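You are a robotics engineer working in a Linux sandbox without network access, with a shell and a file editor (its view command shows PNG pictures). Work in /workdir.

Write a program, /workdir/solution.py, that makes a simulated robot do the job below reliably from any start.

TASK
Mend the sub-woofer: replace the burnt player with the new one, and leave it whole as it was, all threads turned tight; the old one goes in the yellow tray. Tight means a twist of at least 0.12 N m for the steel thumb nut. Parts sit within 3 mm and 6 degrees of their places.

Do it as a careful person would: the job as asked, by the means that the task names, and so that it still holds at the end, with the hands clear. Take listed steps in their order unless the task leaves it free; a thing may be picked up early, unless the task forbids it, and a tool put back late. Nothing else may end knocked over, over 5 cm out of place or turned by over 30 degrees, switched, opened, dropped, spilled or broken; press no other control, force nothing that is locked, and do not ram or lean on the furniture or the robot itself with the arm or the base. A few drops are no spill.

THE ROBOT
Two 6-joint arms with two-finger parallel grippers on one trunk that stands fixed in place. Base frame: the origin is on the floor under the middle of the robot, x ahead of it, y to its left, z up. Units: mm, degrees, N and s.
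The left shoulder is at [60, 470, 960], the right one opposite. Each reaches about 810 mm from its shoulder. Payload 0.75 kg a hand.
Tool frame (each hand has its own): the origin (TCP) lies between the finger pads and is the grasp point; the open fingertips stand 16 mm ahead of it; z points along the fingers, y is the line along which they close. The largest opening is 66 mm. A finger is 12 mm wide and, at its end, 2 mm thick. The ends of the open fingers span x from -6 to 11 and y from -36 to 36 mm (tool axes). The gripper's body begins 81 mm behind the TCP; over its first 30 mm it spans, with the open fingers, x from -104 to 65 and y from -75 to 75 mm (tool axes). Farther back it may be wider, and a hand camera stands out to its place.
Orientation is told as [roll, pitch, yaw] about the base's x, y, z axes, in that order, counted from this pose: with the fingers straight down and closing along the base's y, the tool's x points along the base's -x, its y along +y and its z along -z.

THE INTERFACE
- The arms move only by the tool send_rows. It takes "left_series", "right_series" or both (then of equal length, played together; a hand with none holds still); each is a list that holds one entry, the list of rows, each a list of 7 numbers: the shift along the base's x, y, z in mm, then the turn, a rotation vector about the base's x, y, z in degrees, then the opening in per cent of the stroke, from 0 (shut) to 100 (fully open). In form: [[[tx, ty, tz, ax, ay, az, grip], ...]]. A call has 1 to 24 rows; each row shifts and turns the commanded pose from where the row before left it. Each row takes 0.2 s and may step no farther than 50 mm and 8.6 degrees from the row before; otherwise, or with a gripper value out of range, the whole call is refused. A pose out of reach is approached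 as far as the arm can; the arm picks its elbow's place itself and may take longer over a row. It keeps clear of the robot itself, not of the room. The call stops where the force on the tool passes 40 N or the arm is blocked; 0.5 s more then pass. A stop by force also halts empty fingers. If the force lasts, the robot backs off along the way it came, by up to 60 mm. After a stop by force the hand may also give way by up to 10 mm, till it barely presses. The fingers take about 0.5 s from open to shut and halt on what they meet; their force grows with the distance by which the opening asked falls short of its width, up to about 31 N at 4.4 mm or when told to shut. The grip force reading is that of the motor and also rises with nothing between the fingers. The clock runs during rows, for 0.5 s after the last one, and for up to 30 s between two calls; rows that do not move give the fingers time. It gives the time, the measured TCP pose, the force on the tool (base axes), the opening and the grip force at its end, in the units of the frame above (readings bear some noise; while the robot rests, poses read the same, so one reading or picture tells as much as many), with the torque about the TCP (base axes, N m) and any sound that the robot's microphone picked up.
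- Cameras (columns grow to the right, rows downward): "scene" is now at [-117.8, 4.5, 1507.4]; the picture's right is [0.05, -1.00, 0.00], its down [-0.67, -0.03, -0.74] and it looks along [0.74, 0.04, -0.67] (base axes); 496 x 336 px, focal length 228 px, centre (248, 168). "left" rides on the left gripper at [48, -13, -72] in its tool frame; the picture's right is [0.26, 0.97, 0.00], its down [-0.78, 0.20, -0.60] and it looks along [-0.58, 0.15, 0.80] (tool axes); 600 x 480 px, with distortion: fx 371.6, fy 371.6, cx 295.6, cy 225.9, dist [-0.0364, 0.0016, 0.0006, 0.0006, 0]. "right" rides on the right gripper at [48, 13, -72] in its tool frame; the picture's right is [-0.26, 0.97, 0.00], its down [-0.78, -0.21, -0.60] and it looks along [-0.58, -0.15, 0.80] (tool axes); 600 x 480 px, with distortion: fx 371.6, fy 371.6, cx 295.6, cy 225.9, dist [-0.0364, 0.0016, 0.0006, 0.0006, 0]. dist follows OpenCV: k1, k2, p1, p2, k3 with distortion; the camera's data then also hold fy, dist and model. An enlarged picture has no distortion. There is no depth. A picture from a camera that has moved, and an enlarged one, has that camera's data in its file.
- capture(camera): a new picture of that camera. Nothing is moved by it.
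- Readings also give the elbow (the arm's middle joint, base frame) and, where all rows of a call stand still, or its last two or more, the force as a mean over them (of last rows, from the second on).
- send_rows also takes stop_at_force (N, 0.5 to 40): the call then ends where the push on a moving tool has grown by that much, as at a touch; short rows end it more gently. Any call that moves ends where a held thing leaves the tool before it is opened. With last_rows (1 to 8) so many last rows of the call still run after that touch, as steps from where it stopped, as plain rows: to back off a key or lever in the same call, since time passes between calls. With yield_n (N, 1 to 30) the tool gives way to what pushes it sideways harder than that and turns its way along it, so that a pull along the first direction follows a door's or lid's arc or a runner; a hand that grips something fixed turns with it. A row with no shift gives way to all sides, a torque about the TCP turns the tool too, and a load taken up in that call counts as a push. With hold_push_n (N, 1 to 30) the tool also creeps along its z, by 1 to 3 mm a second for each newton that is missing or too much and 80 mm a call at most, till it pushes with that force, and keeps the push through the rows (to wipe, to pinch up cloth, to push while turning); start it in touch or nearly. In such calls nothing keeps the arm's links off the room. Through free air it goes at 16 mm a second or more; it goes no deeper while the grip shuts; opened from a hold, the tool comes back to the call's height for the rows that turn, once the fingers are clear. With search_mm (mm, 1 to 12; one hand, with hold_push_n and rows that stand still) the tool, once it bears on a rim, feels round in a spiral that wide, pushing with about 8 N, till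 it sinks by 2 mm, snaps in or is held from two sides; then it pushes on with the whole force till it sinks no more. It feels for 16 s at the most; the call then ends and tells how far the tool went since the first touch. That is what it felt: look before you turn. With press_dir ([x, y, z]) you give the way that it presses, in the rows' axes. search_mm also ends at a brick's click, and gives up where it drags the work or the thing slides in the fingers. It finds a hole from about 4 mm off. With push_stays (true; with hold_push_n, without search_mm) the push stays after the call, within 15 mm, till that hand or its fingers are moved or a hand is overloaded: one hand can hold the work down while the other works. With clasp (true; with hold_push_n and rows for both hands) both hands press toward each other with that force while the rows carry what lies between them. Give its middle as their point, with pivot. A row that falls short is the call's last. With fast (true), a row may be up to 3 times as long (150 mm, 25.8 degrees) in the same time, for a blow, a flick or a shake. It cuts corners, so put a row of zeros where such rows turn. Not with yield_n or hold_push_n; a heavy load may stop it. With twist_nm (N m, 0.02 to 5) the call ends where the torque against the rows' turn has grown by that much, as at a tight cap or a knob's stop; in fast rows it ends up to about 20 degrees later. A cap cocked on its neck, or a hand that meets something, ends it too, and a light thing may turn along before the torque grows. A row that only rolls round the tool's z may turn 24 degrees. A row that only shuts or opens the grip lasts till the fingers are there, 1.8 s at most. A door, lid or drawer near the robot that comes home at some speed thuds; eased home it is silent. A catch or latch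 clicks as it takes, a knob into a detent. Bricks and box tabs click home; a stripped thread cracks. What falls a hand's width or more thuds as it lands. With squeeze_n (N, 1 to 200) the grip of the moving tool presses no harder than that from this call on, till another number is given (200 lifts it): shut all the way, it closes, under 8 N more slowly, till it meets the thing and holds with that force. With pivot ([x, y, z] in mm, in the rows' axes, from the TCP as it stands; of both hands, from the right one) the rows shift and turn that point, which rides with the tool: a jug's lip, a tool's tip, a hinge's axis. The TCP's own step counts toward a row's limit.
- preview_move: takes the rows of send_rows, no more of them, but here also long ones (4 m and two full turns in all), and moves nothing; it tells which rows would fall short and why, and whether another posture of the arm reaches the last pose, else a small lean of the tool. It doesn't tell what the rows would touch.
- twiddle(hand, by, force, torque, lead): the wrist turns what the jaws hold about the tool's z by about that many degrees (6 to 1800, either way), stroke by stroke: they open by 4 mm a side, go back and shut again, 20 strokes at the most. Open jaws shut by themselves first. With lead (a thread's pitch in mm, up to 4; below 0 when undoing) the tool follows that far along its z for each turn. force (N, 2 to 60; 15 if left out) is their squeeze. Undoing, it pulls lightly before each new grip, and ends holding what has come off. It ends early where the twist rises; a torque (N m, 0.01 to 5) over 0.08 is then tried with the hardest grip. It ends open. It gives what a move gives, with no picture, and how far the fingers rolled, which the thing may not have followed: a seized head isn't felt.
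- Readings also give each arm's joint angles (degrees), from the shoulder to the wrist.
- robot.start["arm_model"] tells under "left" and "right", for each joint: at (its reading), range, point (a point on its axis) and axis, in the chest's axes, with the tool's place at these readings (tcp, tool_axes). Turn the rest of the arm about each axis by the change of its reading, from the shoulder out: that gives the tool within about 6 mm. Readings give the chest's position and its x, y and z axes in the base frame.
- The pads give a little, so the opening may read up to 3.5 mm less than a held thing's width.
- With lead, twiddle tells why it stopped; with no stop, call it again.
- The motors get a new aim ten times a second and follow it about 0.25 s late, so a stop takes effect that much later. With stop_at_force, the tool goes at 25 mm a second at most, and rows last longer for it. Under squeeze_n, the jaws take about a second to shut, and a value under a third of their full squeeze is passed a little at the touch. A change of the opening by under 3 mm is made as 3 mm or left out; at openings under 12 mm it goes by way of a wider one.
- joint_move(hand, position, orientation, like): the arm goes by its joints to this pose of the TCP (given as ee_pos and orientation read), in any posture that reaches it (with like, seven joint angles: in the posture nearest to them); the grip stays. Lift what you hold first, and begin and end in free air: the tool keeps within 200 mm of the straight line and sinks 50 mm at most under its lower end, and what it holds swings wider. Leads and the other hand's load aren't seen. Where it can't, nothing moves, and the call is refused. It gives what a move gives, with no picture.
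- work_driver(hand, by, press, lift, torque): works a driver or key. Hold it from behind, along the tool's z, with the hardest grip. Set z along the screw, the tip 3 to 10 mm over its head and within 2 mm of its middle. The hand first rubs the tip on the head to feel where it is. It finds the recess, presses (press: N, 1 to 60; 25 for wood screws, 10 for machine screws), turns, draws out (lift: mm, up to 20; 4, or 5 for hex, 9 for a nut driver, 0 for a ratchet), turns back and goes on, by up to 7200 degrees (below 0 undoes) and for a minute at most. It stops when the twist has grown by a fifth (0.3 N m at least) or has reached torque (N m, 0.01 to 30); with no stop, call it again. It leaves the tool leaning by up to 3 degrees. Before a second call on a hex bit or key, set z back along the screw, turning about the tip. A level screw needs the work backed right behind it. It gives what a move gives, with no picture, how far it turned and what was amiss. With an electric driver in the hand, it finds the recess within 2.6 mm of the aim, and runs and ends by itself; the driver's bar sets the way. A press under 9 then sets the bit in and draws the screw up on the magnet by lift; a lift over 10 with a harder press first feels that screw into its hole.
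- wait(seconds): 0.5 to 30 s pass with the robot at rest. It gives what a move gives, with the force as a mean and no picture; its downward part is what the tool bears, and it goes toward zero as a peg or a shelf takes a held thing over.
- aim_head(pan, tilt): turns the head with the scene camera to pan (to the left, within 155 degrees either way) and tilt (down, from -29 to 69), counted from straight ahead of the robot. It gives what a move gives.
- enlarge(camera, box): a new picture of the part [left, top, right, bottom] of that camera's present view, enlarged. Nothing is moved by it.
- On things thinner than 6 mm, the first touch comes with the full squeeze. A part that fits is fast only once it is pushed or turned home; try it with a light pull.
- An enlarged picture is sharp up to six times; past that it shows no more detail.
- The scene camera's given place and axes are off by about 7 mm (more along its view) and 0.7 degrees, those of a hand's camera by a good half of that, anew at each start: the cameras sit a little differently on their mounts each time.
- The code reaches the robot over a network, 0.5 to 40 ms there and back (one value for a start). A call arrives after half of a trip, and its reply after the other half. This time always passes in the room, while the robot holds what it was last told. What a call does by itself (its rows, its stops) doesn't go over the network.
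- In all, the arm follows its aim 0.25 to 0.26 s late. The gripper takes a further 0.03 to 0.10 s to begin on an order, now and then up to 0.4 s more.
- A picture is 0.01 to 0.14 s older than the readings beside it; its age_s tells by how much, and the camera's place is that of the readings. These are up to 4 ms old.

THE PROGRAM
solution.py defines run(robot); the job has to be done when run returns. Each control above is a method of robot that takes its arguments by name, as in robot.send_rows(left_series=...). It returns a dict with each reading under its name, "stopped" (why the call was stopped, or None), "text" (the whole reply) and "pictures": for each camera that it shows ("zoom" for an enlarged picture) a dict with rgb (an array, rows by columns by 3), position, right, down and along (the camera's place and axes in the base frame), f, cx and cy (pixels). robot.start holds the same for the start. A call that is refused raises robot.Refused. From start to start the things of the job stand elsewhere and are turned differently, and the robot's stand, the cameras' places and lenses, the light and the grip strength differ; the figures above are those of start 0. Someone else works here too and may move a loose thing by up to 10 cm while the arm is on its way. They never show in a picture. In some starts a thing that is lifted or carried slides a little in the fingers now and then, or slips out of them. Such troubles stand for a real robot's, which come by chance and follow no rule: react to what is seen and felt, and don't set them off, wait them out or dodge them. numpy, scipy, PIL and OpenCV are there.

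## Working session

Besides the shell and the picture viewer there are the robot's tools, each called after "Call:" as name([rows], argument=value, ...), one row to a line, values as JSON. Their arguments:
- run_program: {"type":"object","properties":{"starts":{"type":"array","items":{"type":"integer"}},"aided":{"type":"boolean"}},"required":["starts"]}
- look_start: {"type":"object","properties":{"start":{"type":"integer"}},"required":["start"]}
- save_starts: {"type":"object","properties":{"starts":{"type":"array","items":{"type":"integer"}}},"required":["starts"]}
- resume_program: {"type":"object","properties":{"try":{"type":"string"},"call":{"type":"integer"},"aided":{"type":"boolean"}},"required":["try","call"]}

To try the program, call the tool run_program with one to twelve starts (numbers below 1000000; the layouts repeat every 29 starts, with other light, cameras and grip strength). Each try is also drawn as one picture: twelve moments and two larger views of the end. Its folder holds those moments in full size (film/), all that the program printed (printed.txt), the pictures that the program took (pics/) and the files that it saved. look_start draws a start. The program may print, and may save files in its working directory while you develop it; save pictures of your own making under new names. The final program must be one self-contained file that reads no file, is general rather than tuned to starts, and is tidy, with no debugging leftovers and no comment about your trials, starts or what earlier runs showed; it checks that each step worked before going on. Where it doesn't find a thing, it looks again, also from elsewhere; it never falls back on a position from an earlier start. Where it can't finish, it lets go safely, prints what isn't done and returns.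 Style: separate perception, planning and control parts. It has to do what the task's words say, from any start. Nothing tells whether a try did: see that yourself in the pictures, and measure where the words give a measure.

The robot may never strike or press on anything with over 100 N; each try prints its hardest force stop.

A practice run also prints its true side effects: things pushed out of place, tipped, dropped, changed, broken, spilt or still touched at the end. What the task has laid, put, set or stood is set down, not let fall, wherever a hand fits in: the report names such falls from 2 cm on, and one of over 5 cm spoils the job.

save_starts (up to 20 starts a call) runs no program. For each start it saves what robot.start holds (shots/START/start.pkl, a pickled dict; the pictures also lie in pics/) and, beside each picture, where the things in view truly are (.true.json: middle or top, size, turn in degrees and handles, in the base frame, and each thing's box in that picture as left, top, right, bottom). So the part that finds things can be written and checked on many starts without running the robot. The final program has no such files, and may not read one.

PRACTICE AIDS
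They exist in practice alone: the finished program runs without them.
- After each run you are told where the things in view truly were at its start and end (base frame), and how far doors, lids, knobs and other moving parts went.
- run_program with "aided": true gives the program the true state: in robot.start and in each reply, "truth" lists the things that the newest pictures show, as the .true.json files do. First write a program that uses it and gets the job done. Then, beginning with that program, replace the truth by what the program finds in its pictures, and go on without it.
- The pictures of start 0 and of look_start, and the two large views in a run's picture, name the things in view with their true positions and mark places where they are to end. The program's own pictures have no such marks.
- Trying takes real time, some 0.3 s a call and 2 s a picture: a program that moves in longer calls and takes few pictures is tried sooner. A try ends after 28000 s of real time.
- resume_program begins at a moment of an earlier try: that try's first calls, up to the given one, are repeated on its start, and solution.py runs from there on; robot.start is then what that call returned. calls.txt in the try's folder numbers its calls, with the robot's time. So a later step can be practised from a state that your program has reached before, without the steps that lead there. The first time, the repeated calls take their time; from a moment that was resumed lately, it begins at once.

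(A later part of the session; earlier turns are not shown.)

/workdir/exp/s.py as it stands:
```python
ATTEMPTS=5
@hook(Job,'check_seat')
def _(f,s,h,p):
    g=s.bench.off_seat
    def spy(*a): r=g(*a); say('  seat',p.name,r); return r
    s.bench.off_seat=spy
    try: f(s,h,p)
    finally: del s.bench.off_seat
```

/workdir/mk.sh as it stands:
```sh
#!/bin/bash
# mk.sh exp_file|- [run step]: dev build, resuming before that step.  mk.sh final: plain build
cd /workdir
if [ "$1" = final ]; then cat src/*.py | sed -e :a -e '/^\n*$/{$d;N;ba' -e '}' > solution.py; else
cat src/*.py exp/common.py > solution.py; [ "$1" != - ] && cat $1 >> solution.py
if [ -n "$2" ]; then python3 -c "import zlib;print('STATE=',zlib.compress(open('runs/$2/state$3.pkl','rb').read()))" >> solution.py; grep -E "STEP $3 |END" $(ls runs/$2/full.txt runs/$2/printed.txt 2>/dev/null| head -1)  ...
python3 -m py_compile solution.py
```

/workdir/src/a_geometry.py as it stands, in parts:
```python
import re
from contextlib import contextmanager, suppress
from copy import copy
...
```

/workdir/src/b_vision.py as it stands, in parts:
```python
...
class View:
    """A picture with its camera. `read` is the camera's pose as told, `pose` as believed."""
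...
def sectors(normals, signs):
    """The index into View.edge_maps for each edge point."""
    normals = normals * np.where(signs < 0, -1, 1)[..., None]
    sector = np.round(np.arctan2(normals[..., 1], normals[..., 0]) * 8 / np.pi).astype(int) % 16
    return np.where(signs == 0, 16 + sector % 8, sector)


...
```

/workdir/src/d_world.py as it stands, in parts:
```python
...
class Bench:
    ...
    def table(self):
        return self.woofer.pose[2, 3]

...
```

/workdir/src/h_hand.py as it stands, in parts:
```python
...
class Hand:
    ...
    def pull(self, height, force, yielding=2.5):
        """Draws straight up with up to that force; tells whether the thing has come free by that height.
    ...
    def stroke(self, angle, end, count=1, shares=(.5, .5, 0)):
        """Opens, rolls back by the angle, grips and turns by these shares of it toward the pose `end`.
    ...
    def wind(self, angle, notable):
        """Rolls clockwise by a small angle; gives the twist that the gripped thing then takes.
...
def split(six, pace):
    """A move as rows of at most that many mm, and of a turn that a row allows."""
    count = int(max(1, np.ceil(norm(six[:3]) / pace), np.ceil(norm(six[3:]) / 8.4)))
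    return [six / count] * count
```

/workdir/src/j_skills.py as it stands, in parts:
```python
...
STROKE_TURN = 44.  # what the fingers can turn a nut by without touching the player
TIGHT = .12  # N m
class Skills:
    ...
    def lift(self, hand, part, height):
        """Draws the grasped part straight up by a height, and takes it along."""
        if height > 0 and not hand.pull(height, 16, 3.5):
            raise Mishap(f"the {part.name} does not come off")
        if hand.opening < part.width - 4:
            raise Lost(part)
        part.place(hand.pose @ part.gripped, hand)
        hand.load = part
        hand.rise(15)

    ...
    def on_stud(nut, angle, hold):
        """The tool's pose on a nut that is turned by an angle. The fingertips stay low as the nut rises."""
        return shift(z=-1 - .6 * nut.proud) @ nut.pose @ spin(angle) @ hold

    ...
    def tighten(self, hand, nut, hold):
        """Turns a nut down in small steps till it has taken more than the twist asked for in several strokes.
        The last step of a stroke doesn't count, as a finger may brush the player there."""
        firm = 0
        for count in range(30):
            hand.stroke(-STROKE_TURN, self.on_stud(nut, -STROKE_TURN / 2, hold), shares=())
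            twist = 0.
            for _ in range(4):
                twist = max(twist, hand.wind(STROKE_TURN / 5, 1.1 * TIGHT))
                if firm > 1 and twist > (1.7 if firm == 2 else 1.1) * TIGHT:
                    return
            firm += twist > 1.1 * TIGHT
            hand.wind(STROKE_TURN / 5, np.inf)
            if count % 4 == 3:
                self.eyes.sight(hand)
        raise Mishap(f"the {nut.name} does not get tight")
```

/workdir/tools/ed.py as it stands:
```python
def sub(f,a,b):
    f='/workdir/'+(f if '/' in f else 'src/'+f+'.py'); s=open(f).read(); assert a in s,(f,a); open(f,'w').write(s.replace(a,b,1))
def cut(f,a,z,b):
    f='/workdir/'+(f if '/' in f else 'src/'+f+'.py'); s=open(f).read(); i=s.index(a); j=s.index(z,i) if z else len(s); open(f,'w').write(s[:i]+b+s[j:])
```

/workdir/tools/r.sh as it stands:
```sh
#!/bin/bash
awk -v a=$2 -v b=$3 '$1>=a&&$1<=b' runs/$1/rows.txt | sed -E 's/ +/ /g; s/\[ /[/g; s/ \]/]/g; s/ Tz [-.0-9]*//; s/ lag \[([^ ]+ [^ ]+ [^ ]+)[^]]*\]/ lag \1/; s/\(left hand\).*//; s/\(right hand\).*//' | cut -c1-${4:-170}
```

```bash
cd /workdir && cat > /tmp/e.py <<'EOF'
exec(open('/workdir/tools/ed.py').read())
sub('a_geometry','import re\n','''"""Mends a sub-woofer: takes off its knobs, face panel, thumb nuts and clamp frame, puts the burnt
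player in the yellow tray, fits the new one, and builds it all up again.

Perception fits edge models of the parts to the pictures; the same fits gauge the arms' errors.
Planning picks arms, grasps and parking places on a height map of the table.
Control moves the hands by sight and by touch. The job, at the end of the file, ties them together."""
import re
''')
sub('b_vision','The index into View.edge_maps for','The index into the edge maps for')
EOF
python3 /tmp/e.py; ./mk.sh exp/s.py
```

```text
(no output)
```

Call:
run_program(starts=[81,83,84,85,86,88,90,98,99,100,101,111], aided=true)

```text
start 81: the program ran to its end; ended at 1884 s after 1221 calls; force stops 0; side effects: none; picture: runs/053_start81/film.png
truly, at the start (base frame, mm): new player middle [522.0, -98.0, 756.0], turned 114.0 degrees; sub-woofer face panel middle [495.0, 100.0, 870.0], turned -90.0 degrees; black control knob middle [419.0, 138.0, 890.0], turned -90.0 degrees; black control knob middle [455.0, 138.0, 890.0], turned -90.0 degrees; black control knob middle [491.0, 138.0, 890.0], turned -90.0 degrees; burnt player middle [465.0, 62.0, 866.0], turned -90.0 degrees; yellow tray top [342.0, -104.0, 744.0], turned -66.0 degrees; yellow tray middle [342.0, -104.0, 751.0], turned -66.0 degrees; small sub-woofer middle [495.0, 100.0, 817.0], turned -90.0 degrees
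truly, at the end (base frame, mm): new player middle [462.0, 74.0, 866.0], turned -95.0 degrees; clamp frame middle [462.0, 74.0, 861.0], turned -95.0 degrees; steel thumb nut middle [515.0, 69.0, 870.0], turned 148.0 degrees; sub-woofer face panel middle [496.0, 109.0, 870.0], turned -95.0 degrees; black control knob middle [423.0, 153.0, 890.0], turned -95.0 degrees; black control knob middle [459.0, 150.0, 890.0], turned -95.0 degrees; black control knob middle [495.0, 147.0, 890.0], turned -95.0 degrees; burnt player middle [338.0, -104.0, 760.0], turned -156.0 degrees; yellow tray top [342.0, -104.0, 744.0], turned -67.0 degrees; yellow audio lead middle [382.0, 653.0, 742.0]; rear right speaker middle [575.0, 475.0, 792.0], turned -90.0 degrees
1221 sx END

start 83: the program ran to its end; ended at 1755 s after 1102 calls; force stops 0; side effects: none; picture: runs/053_start83/film.png
truly, at the start (base frame, mm): new player middle [494.0, -20.0, 756.0], turned 13.0 degrees; clamp frame middle [465.0, 112.0, 861.0], turned -90.0 degrees; sub-woofer face panel middle [495.0, 150.0, 870.0], turned -90.0 degrees; black control knob middle [419.0, 188.0, 890.0], turned -90.0 degrees; black control knob middle [455.0, 188.0, 890.0], turned -90.0 degrees; black control knob middle [491.0, 188.0, 890.0], turned -90.0 degrees; burnt player middle [465.0, 112.0, 866.0], turned -90.0 degrees; yellow tray top [387.0, -5.0, 744.0], turned -90.0 degrees; yellow tray middle [387.0, -5.0, 751.0], turned -90.0 degrees; small sub-woofer middle [495.0, 150.0, 817.0], turned -90.0 degrees
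truly, at the end (base frame, mm): new player middle [467.0, 109.0, 866.0], turned -87.0 degrees; clamp frame middle [466.0, 109.0, 861.0], turned -87.0 degrees; sub-woofer face panel middle [496.0, 148.0, 870.0], turned -87.0 degrees; black control knob middle [418.0, 182.0, 890.0], turned -87.0 degrees; black control knob middle [454.0, 184.0, 890.0], turned -87.0 degrees; black control knob middle [490.0, 185.0, 890.0], turned -88.0 degrees; burnt player middle [383.0, -6.0, 760.0], turned 179.0 degrees; yellow tray top [387.0, -5.0, 744.0], turned -90.0 degrees
423 s10   ** MISHAP the new player is not where it was expected ['pick', 'grasp', 'confirm']
1102 sx END

start 84: the program ran to its end; ended at 1883 s after 1219 calls; force stops 0; side effects: none; picture: runs/053_start84/film.png
truly, at the start (base frame, mm): new player middle [520.0, -79.0, 756.0], turned 116.0 degrees; sub-woofer face panel middle [495.0, 100.0, 870.0], turned -90.0 degrees; black control knob middle [419.0, 138.0, 890.0], turned -90.0 degrees; black control knob middle [491.0, 138.0, 890.0], turned -90.0 degrees; burnt player middle [465.0, 62.0, 866.0], turned -90.0 degrees; yellow tray top [316.0, -6.0, 744.0], turned -99.0 degrees; small sub-woofer middle [495.0, 100.0, 817.0], turned -90.0 degrees; yellow tray middle [316.0, -6.0, 751.0], turned -99.0 degrees; rear right speaker middle [575.0, 475.0, 792.0], turned -90.0 degrees
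truly, at the end (base frame, mm): new player middle [460.0, 76.0, 866.0], turned -97.0 degrees; clamp frame middle [459.0, 76.0, 861.0], turned -97.0 degrees; sub-woofer face panel middle [494.0, 109.0, 870.0], turned -97.0 degrees; black control knob middle [423.0, 156.0, 890.0], turned -97.0 degrees; black control knob middle [459.0, 152.0, 890.0], turned -97.0 degrees; black control knob middle [495.0, 148.0, 890.0], turned -97.0 degrees; burnt player middle [313.0, -8.0, 760.0], turned 172.0 degrees; yellow tray top [315.0, -6.0, 744.0], turned -98.0 degrees; yellow audio lead middle [383.0, 652.0, 742.0]; rear right speaker middle [575.0, 475.0, 792.0], turned -90.0 degrees
1219 sx END

start 85: the program ran to its end; ended at 1913 s after 1247 calls; force stops 0; side effects: none; picture: runs/053_start85/film.png
truly, at the start (base frame, mm): new player middle [542.0, -111.0, 756.0], turned 73.0 degrees; sub-woofer face panel middle [445.0, 100.0, 870.0], turned -90.0 degrees; black control knob middle [369.0, 138.0, 890.0], turned -90.0 degrees; black control knob middle [405.0, 138.0, 890.0], turned -90.0 degrees; black control knob middle [441.0, 138.0, 890.0], turned -90.0 degrees; burnt player middle [415.0, 62.0, 866.0], turned -90.0 degrees; yellow tray top [407.0, -73.0, 744.0], turned -117.0 degrees; small sub-woofer middle [445.0, 100.0, 817.0], turned -90.0 degrees; yellow tray middle [407.0, -73.0, 751.0], turned -117.0 degrees; rear right speaker middle [525.0, 475.0, 792.0], turned -90.0 degrees; sub-woofer leaflet middle [725.0, 258.0, 873.0], turned -91.0 degrees
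truly, at the end (base frame, mm): new player middle [411.0, 70.0, 866.0], turned -95.0 degrees; clamp frame middle [410.0, 71.0, 861.0], turned -95.0 degrees; sub-woofer face panel middle [444.0, 105.0, 870.0], turned -95.0 degrees; black control knob middle [372.0, 149.0, 890.0], turned -95.0 degrees; black control knob middle [408.0, 146.0, 890.0], turned -118.0 degrees; black control knob middle [444.0, 143.0, 890.0], turned -96.0 degrees; burnt player middle [402.0, -72.0, 760.0], turned -178.0 degrees; yellow tray top [406.0, -73.0, 744.0], turned -117.0 degrees; rear right speaker middle [525.0, 475.0, 792.0], turned -90.0 degrees; yellow audio lead middle [333.0, 652.0, 742.0]; front right speaker middle [525.0, 570.0, 792.0], turned -90.0 degrees; red audio lead middle [405.0, 665.0, 743.0]
540 s11   ** MISHAP the clamp frame is not where it was expected ['rise', 'follow', 'send']
1005 s15   ** MISHAP a move fell short ['tighten', 'stroke', 'send']
1247 sx END

start 86: the program ran to its end; ended at 1880 s after 1185 calls; force stops 0; side effects: none; picture: runs/053_start86/film.png
truly, at the start (base frame, mm): new player middle [547.0, -91.0, 756.0], turned 155.0 degrees; sub-woofer face panel middle [495.0, 100.0, 870.0], turned -90.0 degrees; black control knob middle [419.0, 138.0, 890.0], turned -90.0 degrees; black control knob middle [455.0, 138.0, 890.0], turned -90.0 degrees; black control knob middle [491.0, 138.0, 890.0], turned -90.0 degrees; burnt player middle [465.0, 62.0, 866.0], turned -90.0 degrees; yellow tray top [317.0, -97.0, 744.0], turned -102.0 degrees; yellow tray middle [317.0, -97.0, 751.0], turned -102.0 degrees; small sub-woofer middle [495.0, 100.0, 817.0], turned -90.0 degrees
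truly, at the end (base frame, mm): new player middle [463.0, 73.0, 866.0], turned -95.0 degrees; clamp frame middle [462.0, 74.0, 861.0], turned -95.0 degrees; sub-woofer face panel middle [496.0, 108.0, 870.0], turned -95.0 degrees; black control knob middle [424.0, 153.0, 890.0], turned -101.0 degrees; black control knob middle [460.0, 150.0, 890.0], turned -95.0 degrees; black control knob middle [496.0, 147.0, 890.0], turned -96.0 degrees; burnt player middle [312.0, -96.0, 760.0], turned 168.0 degrees; yellow tray top [317.0, -97.0, 744.0], turned -102.0 degrees; yellow audio lead middle [383.0, 652.0, 742.0]; rear right speaker middle [575.0, 475.0, 792.0], turned -90.0 degrees
1003 s16   ** MISHAP the face panel is not where it was expected ['pick', 'grasp', 'confirm']
1185 sx END

start 88: the program ran to its end; ended at 1856 s after 1191 calls; force stops 0; side effects: none; picture: runs/053_start88/film.png
truly, at the start (base frame, mm): new player middle [567.0, -189.0, 756.0], turned 73.0 degrees; sub-woofer face panel middle [445.0, -50.0, 870.0], turned -90.0 degrees; black control knob middle [369.0, -12.0, 890.0], turned -90.0 degrees; black control knob middle [405.0, -12.0, 890.0], turned -90.0 degrees; black control knob middle [441.0, -12.0, 890.0], turned -90.0 degrees; burnt player middle [415.0, -88.0, 866.0], turned -90.0 degrees; yellow tray top [404.0, -205.0, 744.0], turned 178.0 degrees; small sub-woofer middle [445.0, -50.0, 817.0], turned -90.0 degrees; yellow tray middle [404.0, -205.0, 751.0], turned 178.0 degrees
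truly, at the end (base frame, mm): new player middle [428.0, -102.0, 866.0], turned -86.0 degrees; clamp frame middle [427.0, -102.0, 861.0], turned -86.0 degrees; sub-woofer face panel middle [455.0, -63.0, 870.0], turned -87.0 degrees; black control knob middle [377.0, -29.0, 890.0], turned -86.0 degrees; black control knob middle [413.0, -27.0, 890.0], turned -89.0 degrees; black control knob middle [449.0, -25.0, 890.0], turned -87.0 degrees; burnt player middle [400.0, -206.0, 760.0], turned -91.0 degrees; yellow tray top [405.0, -205.0, 744.0], turned 178.0 degrees; yellow audio lead middle [333.0, 502.0, 742.0]; red audio lead middle [405.0, 515.0, 743.0]; purple jack plug middle [280.0, 614.0, 746.0], turned -180.0 degrees; yellow jack plug middle [315.0, 613.0, 746.0], turned -178.0 degrees; yellow jack plug middle [350.0, 613.0, 746.0], turned -1.0 degrees; front right speaker middle [525.0, 420.0, 792.0], turned -90.0 degrees; rear right speaker middle [525.0, 325.0, 792.0], turned -90.0 degrees; test player middle [525.0, 533.0, 777.0], turned -90.0 degrees
1191 sx END

start 90: the program ran to its end; ended at 1877 s after 1198 calls; force stops 0; side effects: none; picture: runs/053_start90/film.png
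truly, at the start (base frame, mm): new player middle [504.0, 4.0, 756.0], turned -113.0 degrees; clamp frame middle [365.0, 112.0, 861.0], turned -90.0 degrees; sub-woofer face panel middle [395.0, 150.0, 870.0], turned -90.0 degrees; black control knob middle [319.0, 188.0, 890.0], turned -90.0 degrees; black control knob middle [355.0, 188.0, 890.0], turned -90.0 degrees; black control knob middle [391.0, 188.0, 890.0], turned -90.0 degrees; burnt player middle [365.0, 112.0, 866.0], turned -90.0 degrees; yellow tray top [325.0, -16.0, 744.0], turned -100.0 degrees; yellow tray middle [325.0, -16.0, 751.0], turned -100.0 degrees; small sub-woofer middle [395.0, 150.0, 817.0], turned -90.0 degrees; rear right speaker middle [475.0, 525.0, 792.0], turned -90.0 degrees
truly, at the end (base frame, mm): new player middle [368.0, 109.0, 866.0], turned -89.0 degrees; clamp frame middle [368.0, 109.0, 861.0], turned -89.0 degrees; sub-woofer face panel middle [397.0, 147.0, 870.0], turned -89.0 degrees; black control knob middle [320.0, 183.0, 890.0], turned -90.0 degrees; black control knob middle [356.0, 184.0, 890.0], turned -102.0 degrees; black control knob middle [392.0, 185.0, 890.0], turned -90.0 degrees; burnt player middle [322.0, -16.0, 760.0], turned 170.0 degrees; yellow tray top [325.0, -16.0, 744.0], turned -100.0 degrees; rear right speaker middle [475.0, 525.0, 792.0], turned -90.0 degrees; front right speaker middle [475.0, 620.0, 792.0], turned -90.0 degrees; small sub-woofer middle [397.0, 147.0, 817.0], turned -89.0 degrees; yellow audio lead middle [282.0, 703.0, 742.0]
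584 s11   ** MISHAP the clamp frame is not where it was expected ['sink', 'inch', 'send']
1198 sx END

start 98: the program ran to its end; ended at 1889 s after 1235 calls; force stops 0; side effects: none; picture: runs/053_start98/film.png
truly, at the start (base frame, mm): new player middle [390.0, 305.0, 756.0], turned 7.0 degrees; sub-woofer face panel middle [495.0, 150.0, 870.0], turned -90.0 degrees; black control knob middle [419.0, 188.0, 890.0], turned -90.0 degrees; black control knob middle [455.0, 188.0, 890.0], turned -90.0 degrees; black control knob middle [491.0, 188.0, 890.0], turned -90.0 degrees; burnt player middle [465.0, 112.0, 866.0], turned -90.0 degrees; yellow tray top [397.0, -15.0, 744.0], turned -111.0 degrees; yellow tray middle [397.0, -15.0, 751.0], turned -111.0 degrees; small sub-woofer middle [495.0, 150.0, 817.0], turned -90.0 degrees; rear right speaker middle [575.0, 525.0, 792.0], turned -90.0 degrees; front right speaker middle [575.0, 620.0, 792.0], turned -90.0 degrees
truly, at the end (base frame, mm): new player middle [466.0, 108.0, 866.0], turned -87.0 degrees; clamp frame middle [465.0, 108.0, 861.0], turned -87.0 degrees; sub-woofer face panel middle [494.0, 147.0, 870.0], turned -87.0 degrees; black control knob middle [417.0, 182.0, 890.0], turned -101.0 degrees; black control knob middle [453.0, 183.0, 890.0], turned -101.0 degrees; black control knob middle [488.0, 185.0, 890.0], turned -109.0 degrees; burnt player middle [395.0, -17.0, 760.0], turned 159.0 degrees; yellow tray top [397.0, -15.0, 744.0], turned -111.0 degrees
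1235 sx END

start 99: the program ran to its end; ended at 1898 s after 1186 calls; force stops 0; side effects: none; picture: runs/053_start99/film.png
truly, at the start (base frame, mm): new player middle [308.0, 212.0, 756.0], turned 142.0 degrees; clamp frame middle [365.0, 12.0, 861.0], turned -90.0 degrees; sub-woofer face panel middle [395.0, 50.0, 870.0], turned -90.0 degrees; black control knob middle [319.0, 88.0, 890.0], turned -90.0 degrees; black control knob middle [355.0, 88.0, 890.0], turned -90.0 degrees; black control knob middle [391.0, 88.0, 890.0], turned -90.0 degrees; burnt player middle [365.0, 12.0, 866.0], turned -90.0 degrees; yellow tray top [373.0, -155.0, 744.0], turned -142.0 degrees; small sub-woofer middle [395.0, 50.0, 817.0], turned -90.0 degrees; yellow tray middle [373.0, -155.0, 751.0], turned -142.0 degrees; rear right speaker middle [475.0, 425.0, 792.0], turned -90.0 degrees; sub-woofer leaflet middle [687.0, 248.0, 873.0], turned -95.0 degrees
truly, at the end (base frame, mm): new player middle [363.0, 11.0, 866.0], turned -89.0 degrees; clamp frame middle [363.0, 12.0, 861.0], turned -89.0 degrees; sub-woofer face panel middle [394.0, 49.0, 870.0], turned -90.0 degrees; black control knob middle [317.0, 86.0, 890.0], turned -90.0 degrees; black control knob middle [353.0, 87.0, 890.0], turned -90.0 degrees; black control knob middle [389.0, 87.0, 890.0], turned -90.0 degrees; burnt player middle [371.0, -155.0, 760.0], turned -52.0 degrees; yellow tray top [373.0, -155.0, 744.0], turned -142.0 degrees; rear right speaker middle [475.0, 425.0, 792.0], turned -90.0 degrees; front right speaker middle [475.0, 520.0, 792.0], turned -90.0 degrees; yellow audio lead middle [282.0, 603.0, 742.0]; red audio lead middle [355.0, 615.0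, 743.0]; test player middle [475.0, 633.0, 777.0], turned -90.0 degrees
1186 sx END

start 100: the program ran to its end; ended at 1902 s after 1237 calls; force stops 0; side effects: none; picture: runs/053_start100/film.png
truly, at the start (base frame, mm): new player middle [313.0, 151.0, 756.0], turned 76.0 degrees; sub-woofer face panel middle [445.0, 0.0, 870.0], turned -90.0 degrees; black control knob middle [369.0, 38.0, 890.0], turned -90.0 degrees; black control knob middle [405.0, 38.0, 890.0], turned -90.0 degrees; burnt player middle [415.0, -38.0, 866.0], turned -90.0 degrees; yellow tray top [355.0, -202.0, 744.0], turned 134.0 degrees; yellow tray middle [355.0, -202.0, 751.0], turned 134.0 degrees; small sub-woofer middle [445.0, 0.0, 817.0], turned -90.0 degrees; rear right speaker middle [525.0, 375.0, 792.0], turned -90.0 degrees
truly, at the end (base frame, mm): new player middle [419.0, -42.0, 866.0], turned -85.0 degrees; clamp frame middle [418.0, -42.0, 861.0], turned -85.0 degrees; sub-woofer face panel middle [446.0, -2.0, 870.0], turned -85.0 degrees; black control knob middle [367.0, 29.0, 890.0], turned -87.0 degrees; black control knob middle [403.0, 32.0, 890.0], turned -86.0 degrees; black control knob middle [439.0, 35.0, 890.0], turned -86.0 degrees; burnt player middle [355.0, -204.0, 760.0], turned -135.0 degrees; yellow tray top [355.0, -202.0, 744.0], turned 134.0 degrees; yellow audio lead middle [333.0, 552.0, 742.0]; red audio lead middle [405.0, 565.0, 743.0]; front right speaker middle [525.0, 470.0, 792.0], turned -90.0 degrees; rear right speaker middle [525.0, 375.0, 792.0], turned -90.0 degrees; yellow tray middle [355.0, -202.0, 751.0], turned 134.0 degrees; test player middle [525.0, 583.0, 777.0], turned -90.0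 degrees
1237 sx END

start 101: the program ran to its end; ended at 1879 s after 1213 calls; force stops 0; side effects: none; picture: runs/053_start101/film.png
truly, at the start (base frame, mm): new player middle [524.0, -43.0, 756.0], turned -144.0 degrees; sub-woofer face panel middle [545.0, 150.0, 870.0], turned -90.0 degrees; black control knob middle [469.0, 188.0, 890.0], turned -90.0 degrees; black control knob middle [505.0, 188.0, 890.0], turned -90.0 degrees; black control knob middle [541.0, 188.0, 890.0], turned -90.0 degrees; burnt player middle [515.0, 112.0, 866.0], turned -90.0 degrees; yellow tray top [382.0, -22.0, 744.0], turned 85.0 degrees; yellow tray middle [382.0, -22.0, 751.0], turned 85.0 degrees; small sub-woofer middle [545.0, 150.0, 817.0], turned -90.0 degrees
truly, at the end (base frame, mm): new player middle [519.0, 109.0, 866.0], turned -88.0 degrees; clamp frame middle [520.0, 110.0, 861.0], turned -88.0 degrees; sub-woofer face panel middle [549.0, 148.0, 870.0], turned -88.0 degrees; black control knob middle [471.0, 183.0, 890.0], turned -88.0 degrees; black control knob middle [507.0, 184.0, 890.0], turned -90.0 degrees; black control knob middle [543.0, 186.0, 890.0], turned -88.0 degrees; burnt player middle [378.0, -24.0, 760.0], turned 175.0 degrees; yellow tray top [382.0, -22.0, 744.0], turned 85.0 degrees
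292 s5   ** MISHAP the face panel does not come off ['bring', 'unplug', 'lift']
1213 sx END

start 111: the program ran to its end; ended at 1950 s after 1260 calls; force stops 0; side effects: none; picture: runs/053_start111/film.png
truly, at the start (base frame, mm): new player middle [500.0, -54.0, 756.0], turned 34.0 degrees; clamp frame middle [365.0, 62.0, 861.0], turned -90.0 degrees; sub-woofer face panel middle [395.0, 100.0, 870.0], turned -90.0 degrees; black control knob middle [319.0, 138.0, 890.0], turned -90.0 degrees; black control knob middle [355.0, 138.0, 890.0], turned -90.0 degrees; black control knob middle [391.0, 138.0, 890.0], turned -90.0 degrees; burnt player middle [365.0, 62.0, 866.0], turned -90.0 degrees; yellow tray top [340.0, -92.0, 744.0], turned 93.0 degrees; small sub-woofer middle [395.0, 100.0, 817.0], turned -90.0 degrees; yellow tray middle [340.0, -92.0, 751.0], turned 93.0 degrees; rear right speaker middle [475.0, 475.0, 792.0], turned -90.0 degrees
truly, at the end (base frame, mm): new player middle [368.0, 63.0, 866.0], turned -90.0 degrees; clamp frame middle [367.0, 63.0, 861.0], turned -89.0 degrees; sub-woofer face panel middle [398.0, 100.0, 870.0], turned -90.0 degrees; black control knob middle [322.0, 138.0, 890.0], turned -93.0 degrees; black control knob middle [358.0, 138.0, 890.0], turned -90.0 degrees; black control knob middle [394.0, 138.0, 890.0], turned -91.0 degrees; burnt player middle [339.0, -94.0, 760.0], turned -178.0 degrees; yellow tray top [340.0, -92.0, 744.0], turned 93.0 degrees; rear right speaker middle [475.0, 475.0, 792.0], turned -90.0 degrees; front right speaker middle [475.0, 570.0, 792.0], turned -90.0 degrees; yellow audio lead middle [283.0, 652.0, 742.0]; red audio lead middle [355.0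, 665.0, 743.0]
1260 sx END
```

```bash
cd /workdir; sed -n '/STEP 5 /,/STEP 6 /p' runs/053_start101/full.txt | cut -c1-130; tools/r.sh 053_start101 258 295 | cut -c1-150; sed -n '/STEP 11 /,/STEP 12 /p' runs/053_start90/full.txt | cut -c1-130;  sed -n '/STEP 15 /,/STEP 16 /p' runs/053_start85/full.txt | cut -c1-330
```

```text
 219  310 STEP 5 lift off the face panel
 227  326   load m0.68 n283 [ 0.2 -0.1  0.2 -0.1  0.2 -0.3] w 57.5
 240  339   pull (6, 34) False Fmin -18.5 w 57.5
 251  356   sink left 1.3 xy [-2.   0.7] F [2.  4.6 5.3]
 267  373   ! None heard: pop
 267  373   pull (6, 36, 6) True Fmin -20.4 w 57.5
 292  406   pull (np.float64(7.354401398401819), 16, 3.5) False Fmin -11.5 w 57.2
 292  406   ** MISHAP the face panel does not come off ['bring', 'unplug', 'lift']
 299  414   sight m0.85 n308 [ 7.3 -4.  -0.4 -2. ]
 303  421   load m0.67 n281 [ 0.2 -0.1 -0.   0.4  0.4  0. ] w 57.5
 310  428   pull (6, 34) True Fmin -5.3 w 57.5
 320  437   pull (np.float64(8.595855985131266), 16, 3.5) True Fmin -7.6 w 57.5
 323  444   load m0.71 n279 [-0.2  0.1  0.2 -0.2 -3.   0.1] w 57.5
 329  452   sink left -1.3 xy [-2.2  0.7] F [-0.9 -0.3  6.6]
 333  456   see face panel 0.70 [ 2.  -0.2  0.3 -0.1]
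 333  456 STEP 6 undo thumb nut 1
258 364.2 l 2 [0.6 -0.6 3. -0.2 -0.3 -0.] tip [65.7 -5.1 144.3] F [8.5 -4.8 -0.7] w 57.5 lag 3.1 -2.8 17.
259 365.1 l 2 [0.6 -0.6 3. -0.2 -0.4 -0.] tip [65.8 -5.1 144.3] F [10.5 -6. 0.8] w 57.5 lag 3.6 -3.4 19.9
260 366.0 l 2 [0.5 -0.5 3. -0.2 -0.3 -0.] tip [65.5 -5.1 144.4] F [-7.7 5.9 -11.] w 57.5 lag 4.4 -3.9 22.9
261 367.0 l 2 [0.7 -0.6 3. -0.2 -0.4 -0.] tip [65.5 -5.1 144.5] F [0. 0.4 -8.7] w 57.5 lag 5.1 -4.5 25.8
262 367.9 l 2 [0.7 -0.5 3. -0.2 -0.3 -0.] tip [65.8 -5.1 144.5] F [10.2 -5.7 -3.] w 57.5 lag 5.6 -5. 28.7
263 368.9 l 2 [0.5 -0.5 3. -0.2 -0.3 -0.] tip [65.6 -5.2 144.6] F [2.4 -1.6 -9.8] w 57.5 lag 6.2 -5.5 31.6
264 369.8 l 2 [0.6 -0.5 3. -0.2 -0.3 -0.] tip [65.6 -5.4 144.7] F [7.8 -3.4 -11.] w 57.5 lag 6.8 -5.7 34.5
265 370.7 l 2 [0.6 -0.4 3. -0.2 -0.3 -0.] tip [65.5 -5.4 144.8] F [-5.7 3.7 -18.4] w 57.5 lag 7.6 -6.1 37.4
266 371.7 l 2 [0.7 -0.3 3. -0.2 -0.3 -0.] tip [65.4 -5.4 144.8] F [-7.8 4.7 -20.4] w 57.5 lag 8.4 -6.4 40.4
267 372.6 l 2 [0.8 -0.4 3. -0.2 -0.4 -0.] tip [66.7 -8.6 152.8] F [3.2 -1.6 -8.4] w 57.5 lag 7.8 -3.7 35.3 heard: pop
268 374.1 l 5 [-5.5 2.4 -27.3 2.2 2.7 -0.7] tip [66.7 -8.7 151.7] F [3.7 -1.9 3.3] w 57.5 lag 2.3 -1.3 9.
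269 377.3 r 13 [10.6 17.4 87.1 6.2 -5.4 1.3] tip [2.2 -38.5 159.8] F [-4.5 -10. 0.8] w 0.0 lag -0.3 -0. 5.5
270 378.2 r 2 [-6.6 0.3 -0.3 0. 0. 0.] tip [-0.7 -39.5 153.1] F [5.6 14.4 -2.1] w 0.0 lag -3.9 1.4 11.9
271 379.6 r 4 [-17. -10.3 11.6 0. 0. 0.] tip [-18.4 -49.1 159.1] F [7.2 16.6 -4.2] w 0.0 lag -4.2 2.1 17.6
272 380.9 r 4 [-17.4 -9.4 17.2 0. 0. 0.] tip [-36.2 -53.9 177.9] F [6.2 15.3 -4.4] w 0.0 lag -4.2 -1.2 16.2
273 382.2 r 4 [-17.1 -13.4 10. 0. 0. 0.] tip [-54.3 -67.7 190.1] F [5.9 13.3 -2.9] w 0.0 lag -4.1 0.6 14.2
274 383.6 r 4 [-17.2 -8.4 9.4 0. 0. 0.] tip [-72.6 -73.3 199.9] F [5.6 12.5 -3.7] w 0.0 lag -3.4 -0.8 13.9
275 384.9 r 4 [-16.4 -11.5 11.2 0. 0. 0.] tip [-89.1 -82.2 213.8] F [5.9 12.5 -2.8] w 0.0 lag -4.1 -2.2 11.4
277 391.0 r 24 [-119.2 -523.9 106.9 -21.3 56.5 -37.7] tip [-261. -607. 331.3] F [4.5 1.2 4.2] w 65.5 lag -1.8 -1.6 -10.
278 391.9 l 2 [0. -0.1 -1.1 -0.1 -0. 0.] tip [66.3 -8.6 151.] F [-6.5 4.4 -1.3] w 57.5 lag 2.7 -1.5 8.6
279 392.9 l 2 [0.9 -0.4 3. -0.2 -0.3 -0.] tip [66.4 -8.6 151.] F [-6. 3.5 -0.6] w 57.5 lag 3.5 -1.9 11.6
280 393.8 l 2 [1.1 -0.6 3. -0.2 -0.4 -0.] tip [66.4 -8.7 151.2] F [-1.4 0.4 1.2] w 57.5 lag 4.6 -2.4 14.4
281 394.8 l 2 [1. -0.5 3. -0.2 -0.3 -0.] tip [66.3 -8.6 151.3] F [-14.6 9.2 -6.8] w 57.5 lag 5.7 -3. 17.3
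282 395.7 l 2 [0.5 -0.2 3. -0.2 -0.4 -0.] tip [66.7 -8.8 151.7] F [-8.4 4.6 -4.6] w 57.5 lag 5.8 -2.9 19.8
283 396.6 l 2 [0.7 -0.4 3. -0.2 -0.3 -0.] tip [66.6 -8.8 152.1] F [-15. 8.5 -9.3] w 57.5 lag 6.7 -3.3 22.4
284 397.6 l 2 [0.4 -0.1 3. -0.2 -0.3 -0.] tip [66.7 -9. 152.3] F [-2.6 1.9 -4.5] w 57.5 lag 7. -3.2 25.2
285 398.5 l 2 [0.8 -0.3 3. -0.2 -0.3 -0.] tip [67. -9.5 152.7] F [4.1 -2.6 -2.6] w 57.5 lag 7.5 -3.1 27.8
286 399.5 l 2 [0.5 -0. 3. -0.2 -0.3 -0.] tip [66.9 -9.4 153.3] F [-7. 4.3 -10.4] w 57.5 lag 8.1 -3.2 30.2
287 400.4 l 2 [0.5 -0. 3. -0.2 -0.3 -0.] tip [68.7 -11. 156.2] F [7.1 -3.6 -4.6] w 57.5 lag 7. -1.8 30.2
288 401.3 l 2 [-1. 1. 3. 0. 0. 0.] tip [68.6 -11.1 156.5] F [7.1 -5.3 -9.6] w 57.5 lag 6.1 -0.7 32.9
289 402.3 l 2 [-0.2 0.5 3. -0.2 -0.3 -0.] tip [68.5 -11.2 157.1] F [14.2 -8.9 -7.8] w 57.5 lag 6. -0. 35.3
290 403.2 l 2 [1.2 -0.3 3. -0.2 -0.3 -0.] tip [68.6 -11.4 157.5] F [11.3 -7.9 -6.6] w 57.5 lag 7.1 -0.3 37.9
291 404.1 l 2 [-0.2 0.6 3. -0.2 -0.3 -0.] tip [68.6 -11.3 158.] F [2.9 -3.2 -11.5] w 57.5 lag 6.9 0.2 40.4
292 405.9 l 6 [-4.5 -1.6 -32.4 2. 2.9 -0.4] tip [68.6 -11.3 158.1] F [-4.8 3.3 -0.2] w 57.2 lag 2.3 -1.4 7.9
293 406.8 l 2 [0. -0. 0.1 -0.1 -0.1 0.] tip [68.7 -11.3 158.] F [-3.9 3. 0.7] w 57.2 lag 2.3 -1.4 8.2
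294 407.8 l 1 [0. 0. 0. 0. 0. 0.] tip [69.2 -11.8 158.] F [-3. 2.1 0.6] w 66.0 lag 1.8 -1. 8.1
295 409.3 l 5 [3.3 -2. 33.3 -0.8 -1.4 -0.] tip [72. -13.9 180.1] F [-1. 1. -3.2] w 66.0 lag 2.4 -1.2 19.3
 552  953 STEP 11 put back the clamp frame
 554  957   see clamp frame 0.72 [-0.   0.2 -0.3 -0.6]
 558  962   load m0.76 n219 [-0.2  0.1 -0.1  0.2 -0.7  0.3] w 37.0
 565  969   pull (5, 16, 3.5) True Fmin -4.0 w 36.8
 568  974   load m0.76 n219 [-0.4  0.1  3.   0.2  0.6 -0.6] w 36.8
 578  985   sink left 4.6 xy [-1.2  0.4] F [-0.2  0.3  7.6]
 581  989   load m0.74 n218 [ 0.1 -0.1  2.   0.3  8.3 -0.2] w 36.8
 584  993   ! stopped in row 2 (left hand): the held thing left the tool; the commanded pose is now the measured one stopped in ro
 584  993   ** MISHAP the clamp frame is not where it was expected ['sink', 'inch', 'send']
 591 1002 STEP 12 screw on thumb nut 1
 982 1584 STEP 15 tighten thumb nut 2
1005 1609   ! None left hand out of reach, approached as far as the arm can: row 1 (row 1: the arm can't take that pose from this posture; short by 0.0 mm and 4.0 degrees)
1005 1609   ** MISHAP a move fell short ['tighten', 'stroke', 'send']
1005 1609   twists 9 18 25 10 56|
1065 1663   twists 20 9 17 22 11| 20 9 12 27 32| 24
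1067 1666 STEP 16 press the face panel home
```

```bash
cd /workdir && tools/r.sh 053_start85 983 1016 | cut -c1-150 | awk 'NR<=7 || NR>=17'; grep -n "^ *100[3-5] " runs/053_start85/rows.txt | cut -c1-260
```

```text
983 1587.9 l 16 [103.8 5.4 -15.7 -0.1 0.4 -34.4] tip [26.6 -37.1 150.9] F [1.6 -1.4 3.5] w 35.8 lag 0.2 -0.2 2.4
985 1590.1 l 8 [-2.2 -0.9 -21.9 0. 0. 0.] tip [23.3 -37.9 129.3] F [1.5 -1.8 3.4] w 35.8 lag 1. -0.7 -0.3
986 1592.3 l 8 [0.9 -0.6 -0.2 0. 0. 0.] tip [24.2 -38.9 128.8] F [0.8 -0.8 2.9] w 35.8 lag -0. 0.3 0.3
987 1593.2 l 1 [0. 0. 0. 0. 0. 0.] tip [24.3 -38.8 128.7] F [-0.5 0.5 4.3] w 19.5 lag -0.1 -0.1 0.1
988 1594.1 l 2 [1.5 -1.4 7.1 -0.6 -0.6 0.] tip [24.3 -38.7 128.6] F [-0.6 1.2 1.2] w 19.5 lag 1.4 -1.5 7.3
989 1596.5 l 5 [0. 0.1 -0.3 1.7 1. 44.] tip [24.1 -39.4 128.5] F [0.2 -0.4 0.7] w 19.8 lag 1.5 -0.9 7.1
990 1597.2 l 1 [0. 0. 0. -0.3 -0.2 -8.8] tip [24.3 -39.4 128.5] F [-6.9 6.8 0.] w 19.7 lag 1.3 -0.9 7.1
1000 1604.8 l 1 [0. 0. 0. 0. 0. 0.] tip [22.5 -40.1 128.2] F [4.8 -5.6 5.9] w 19.5 lag 3.1 -0.2 7.4
1001 1605.5 l 1 [0. 0. 0. 0. 0. 0.] tip [22.5 -40.1 128.2] F [4.6 -5. 5.5] w 19.5 lag 3.1 -0.2 7.4
1002 1606.2 l 1 [0. 0. 0. 0. 0. 0.] tip [22.5 -40.1 128.2] F [4.4 -5.2 5.3] w 19.5 lag 3.1 -0.2 7.4
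1003 1607.0 l 1 [0. 0. 0. -0.3 -0.2 -8.8] tip [20.7 -39.1 128.3] F [-9.5 8.8 0.1] w 19.4 lag 4.8 -1. 7.2
1004 1607.7 l 1 [0. 0. 0. -0.3 -0.2 -8.8] tip [20.6 -38.7 128.2] F [-3.7 3.4 2.9] w 19.4 lag 4.9 -1.4 7.3
1005 1609.0 l 5 [1.5 -0.4 -0.1 0.8 0.6 42.2] tip [21.8 -38.1 128.2] F [0.6 0.8 -0.2] w 28.3 lag 3.7 -2.1 7.3 left hand out of reach, approached as far
1006 1610.0 l 2 [-2.4 0.6 -0.2 0.2 0.7 4.] tip [20.4 -38.7 128.3] F [-9.8 9.4 -0.1] w 19.4 lag 2.6 -0.8 6.9
1007 1610.7 l 1 [0. 0. 0. 0. 0. 0.] tip [20.2 -39. 130.] F [-9.4 8.8 -2.4] w 29.4 lag 2.8 -0.6 5.2
1008 1612.8 l 8 [1.8 -2.1 56.9 -0.9 -0.8 0.] tip [23.1 -41.8 175.2] F [-2. 1.9 -3.8] w 29.4 lag 1.7 0.1 16.9
1011 1616.7 l 9 [0.3 4.9 -41.3 1.3 0.6 -4.] tip [23.5 -36.5 148.1] F [4.2 -3.9 2.6] w 35.4 lag 2.1 -0.2 2.9
1013 1618.9 l 8 [1.6 -3. -19.1 0. 0. 0.] tip [24.7 -38.3 132.4] F [1.9 -1.5 3.4] w 35.4 lag -0.3 -0.4 -3.4
1014 1621.0 l 8 [-0.2 -0.2 -2.8 0. 0. 0.] tip [23.6 -39.2 128.2] F [0. 0.4 2.6] w 35.4 lag 0.9 0.7 1.4
1015 1622.0 l 1 [0. 0. 0. 0. 0. 0.] tip [23.8 -38.9 128.1] F [-2.1 2. 3.7] w 19.8 lag -0.2 -0.3 0.1
1016 1622.9 l 2 [1.6 -1.2 7.1 -0.5 -0.6 -0.] tip [23.6 -38.9 128.2] F [-6.2 6.1 -3.4] w 19.8 lag 1.5 -1.5 7.1
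845:1003 1607.0 l 1 [ 0.   0.   0.  -0.3 -0.2 -8.8] tip [ 20.7 -39.1 128.3] F [-9.5  8.8  0.1] Tz 0.10 w 19.4 lag [ 4.8 -1.   7.2 -0.7 -1.2 -1. ]
846:1004 1607.7 l 1 [ 0.   0.   0.  -0.3 -0.2 -8.8] tip [ 20.6 -38.7 128.2] F [-3.7  3.4  2.9] Tz 0.56 w 19.4 lag [ 4.9 -1.4  7.3 -0.8 -1.4 -3.7]
847:1005 1609.0 l 5 [ 1.5 -0.4 -0.1  0.8  0.6 42.2] tip [ 21.8 -38.1 128.2] F [ 0.6  0.8 -0.2] Tz -0.02 w 28.3 lag [ 3.7 -2.1  7.3 -0.8 -1.3 -4. ] left hand out of reach, approached as far as the arm can: row 1 (row 1: the arm can't take that pose from this po
```

```bash
cd /workdir && grep -oh "heard: .*" runs/0[45]*/rows.txt | sort | uniq -c; grep -oh "Tz 0\.[4-9][0-9]\|Tz [1-9]\.[0-9]*" runs/0[45]*/rows.txt | sort | uniq -c | tail -22 | awk '{printf "%s:%s ",$3,$1}'; echo; cat > /tmp/t.py <<'EOF'
import re,glob,numpy as np
S=[[],[],[]]
for f in sorted(glob.glob('/workdir/runs/05[1-3]_*/full.txt')):
    L=[l for l in open(f) if 'twists' in l]
    for k,l in enumerate(L[:3]):
        for s in l.split('twists')[1].split('|'):
            v=[int(x) for x in s.split()]
            if len(v)==5 and max(v[:4])>13: S[k].append(v)
for k in range(3): a=np.array(S[k]); print(k,len(a),a.mean(0).round(),a.max(0),(a>35).sum(0))
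EOF
python3 /tmp/t.py; grep -h "Tz 0.[5-9]" runs/05[23]_*/rows.txt | cut -c1-190 | head
```

```text
    359 heard: pop
    285 heard: snap
      1 heard: thud
      1 heard: thud stopped in row 10 (left hand): the held thing left the tool; the commanded pose is now the measured one
      1 heard: thud stopped in row 13 (left hand): the held thing left the tool; the commanded pose is now the measured one
      1 heard: thud stopped in row 16 (left hand): the held thing left the tool; the commanded pose is now the measured one
0.45:11 0.46:7 0.47:12 0.48:12 0.49:4 0.50:5 0.51:12 0.52:7 0.53:6 0.54:5 0.55:5 0.56:4 0.57:7 0.58:5 0.59:2 0.60:3 0.61:2 0.62:1 0.63:3 0.66:2 0.67:1 0.69:1 
0 101 [11. 12. 12. 12. 19.] [17 18 19 21 63] [0 0 0 0 4]
1 83 [12. 14. 17. 15. 15.] [25 28 30 29 37] [0 0 0 0 1]
2 73 [15. 15. 15. 18. 27.] [25 25 25 36 69] [ 0  0  0  1 17]
1123 1743.2 l 1 [ 0.   0.   0.   0.  -0.8 -8.8] tip [ 21.1 -38.8 126.7] F [ 4.7 -4.5  5.2] Tz 0.50 w 19.2 lag [ 5.  -1.2  9.8 -1.1 -1.4 -3.3]
757 1369.2 l 1 [ 0.   0.   0.   0.4 -0.  -8.8] tip [ 20.5 -37.1 127.8] F [-6.   5.6  0.6] Tz 0.51 w 19.2 lag [ 6.4 -0.5  7.  -0.9 -1.4 -4. ]
72 116.6 l 2 [-4.8  3.6 -0.3  0.  -0.   0. ] tip [  8.   47.9 145.4] F [ 16.6 -12.4  -2.4] Tz 0.50 w 57.2 lag [-4.   2.8 10.7  1.  -0.9 -2.4]
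1035 1661.6 l 1 [ 0.   0.   0.   0.4  0.1 -8.8] tip [ 21.4 -39.2 125.5] F [-2.5  0.4  0.5] Tz 0.67 w 19.2 lag [ 4.4 -1.1 10.2 -0.6 -1.2 -4.7]
77 123.1 l 2 [-5.   3.5 -0.3  0.  -0.2 -0.2] tip [-14.1  78.5 146.9] F [ 13.1 -12.7  -5.1] Tz 0.53 w 56.5 lag [-2.5  1.2 11.4  0.3 -2.1 -2.6]
78 124.0 l 2 [-5.9  2.6 -0.2  0.  -0.2 -0.4] tip [-18.   83.7 147.1] F [ 14.  -12.2  -5.9] Tz 0.57 w 56.5 lag [-4.4 -1.4 11.1  0.6 -1.8 -3.2]
68 116.7 l 2 [-4.6  4.  -0.1  0.1 -0.1 -0.2] tip [ 25.8  34.7 145.8] F [ 17.8 -12.   -1.4] Tz 0.50 w 57.1 lag [-2.5  3.2 11.3  1.  -1.  -2.8]
71 119.5 l 2 [-4.5  4.  -0.4  0.1 -0.  -0. ] tip [ 12.6  47.  145.7] F [ 17.9 -11.3  -0.7] Tz 0.51 w 57.1 lag [-2.6  3.1 10.7  1.  -0.9 -2.7]
79 124.7 l 2 [-5.4  3.1 -0.5  0.1 -0.1 -0.3] tip [-23.5  86.6 146.7] F [ 12.4 -14.1  -4.5] Tz 0.51 w 56.3 lag [-2.3 -0.5 10.8  0.8 -1.5 -3.2]
78 122.2 l 2 [-4.3  4.2 -0.1  0.1 -0.2 -0.1] tip [-16.8  84.8 147.1] F [ 12.1 -12.4  -5. ] Tz 0.56 w 56.4 lag [-0.7  0.8 11.3  1.  -2.1 -2.8]
```

```bash
cd /workdir && cp -r src old/src_053 && cat > /tmp/e.py <<'EOF'
exec(open('/workdir/tools/ed.py').read())
cut('j_skills','        The last step of a stroke','''            if count % 4 == 3:''','''        These are shorter ones, as a tight nut draws the fingers toward the player."""
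        firm, step, steps = 0, STROKE_TURN / 5, 5
        for count in range(40):
            hand.stroke(-steps * step, self.on_stud(nut, STROKE_TURN / 2 - steps * step, hold), shares=())
            twist, steps = 0., 4
            for _ in range(steps):
                twist = max(twist, hand.wind(step, 1.1 * TIGHT))
                if firm > 1 and twist > (1.7 if firm == 2 else 1.1) * TIGHT:
                    return
            firm += twist > 1.1 * TIGHT
''')
sub('j_skills','hand.pull(height, 16, 3.5)','hand.pull(height, 16, height + 3)')
EOF
python3 /tmp/e.py; sed -n '/def tighten/,$p' src/j_skills.py; ./mk.sh exp/s.py
```

```text
    def tighten(self, hand, nut, hold):
        """Turns a nut down in small steps till it has taken more than the twist asked for in several strokes.
        These are shorter ones, as a tight nut draws the fingers toward the player."""
        firm, step, steps = 0, STROKE_TURN / 5, 5
        for count in range(40):
            hand.stroke(-steps * step, self.on_stud(nut, STROKE_TURN / 2 - steps * step, hold), shares=())
            twist, steps = 0., 4
            for _ in range(steps):
                twist = max(twist, hand.wind(step, 1.1 * TIGHT))
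                if firm > 1 and twist > (1.7 if firm == 2 else 1.1) * TIGHT:
                    return
            firm += twist > 1.1 * TIGHT
            if count % 4 == 3:
                self.eyes.sight(hand)
        raise Mishap(f"the {nut.name} does not get tight")
```

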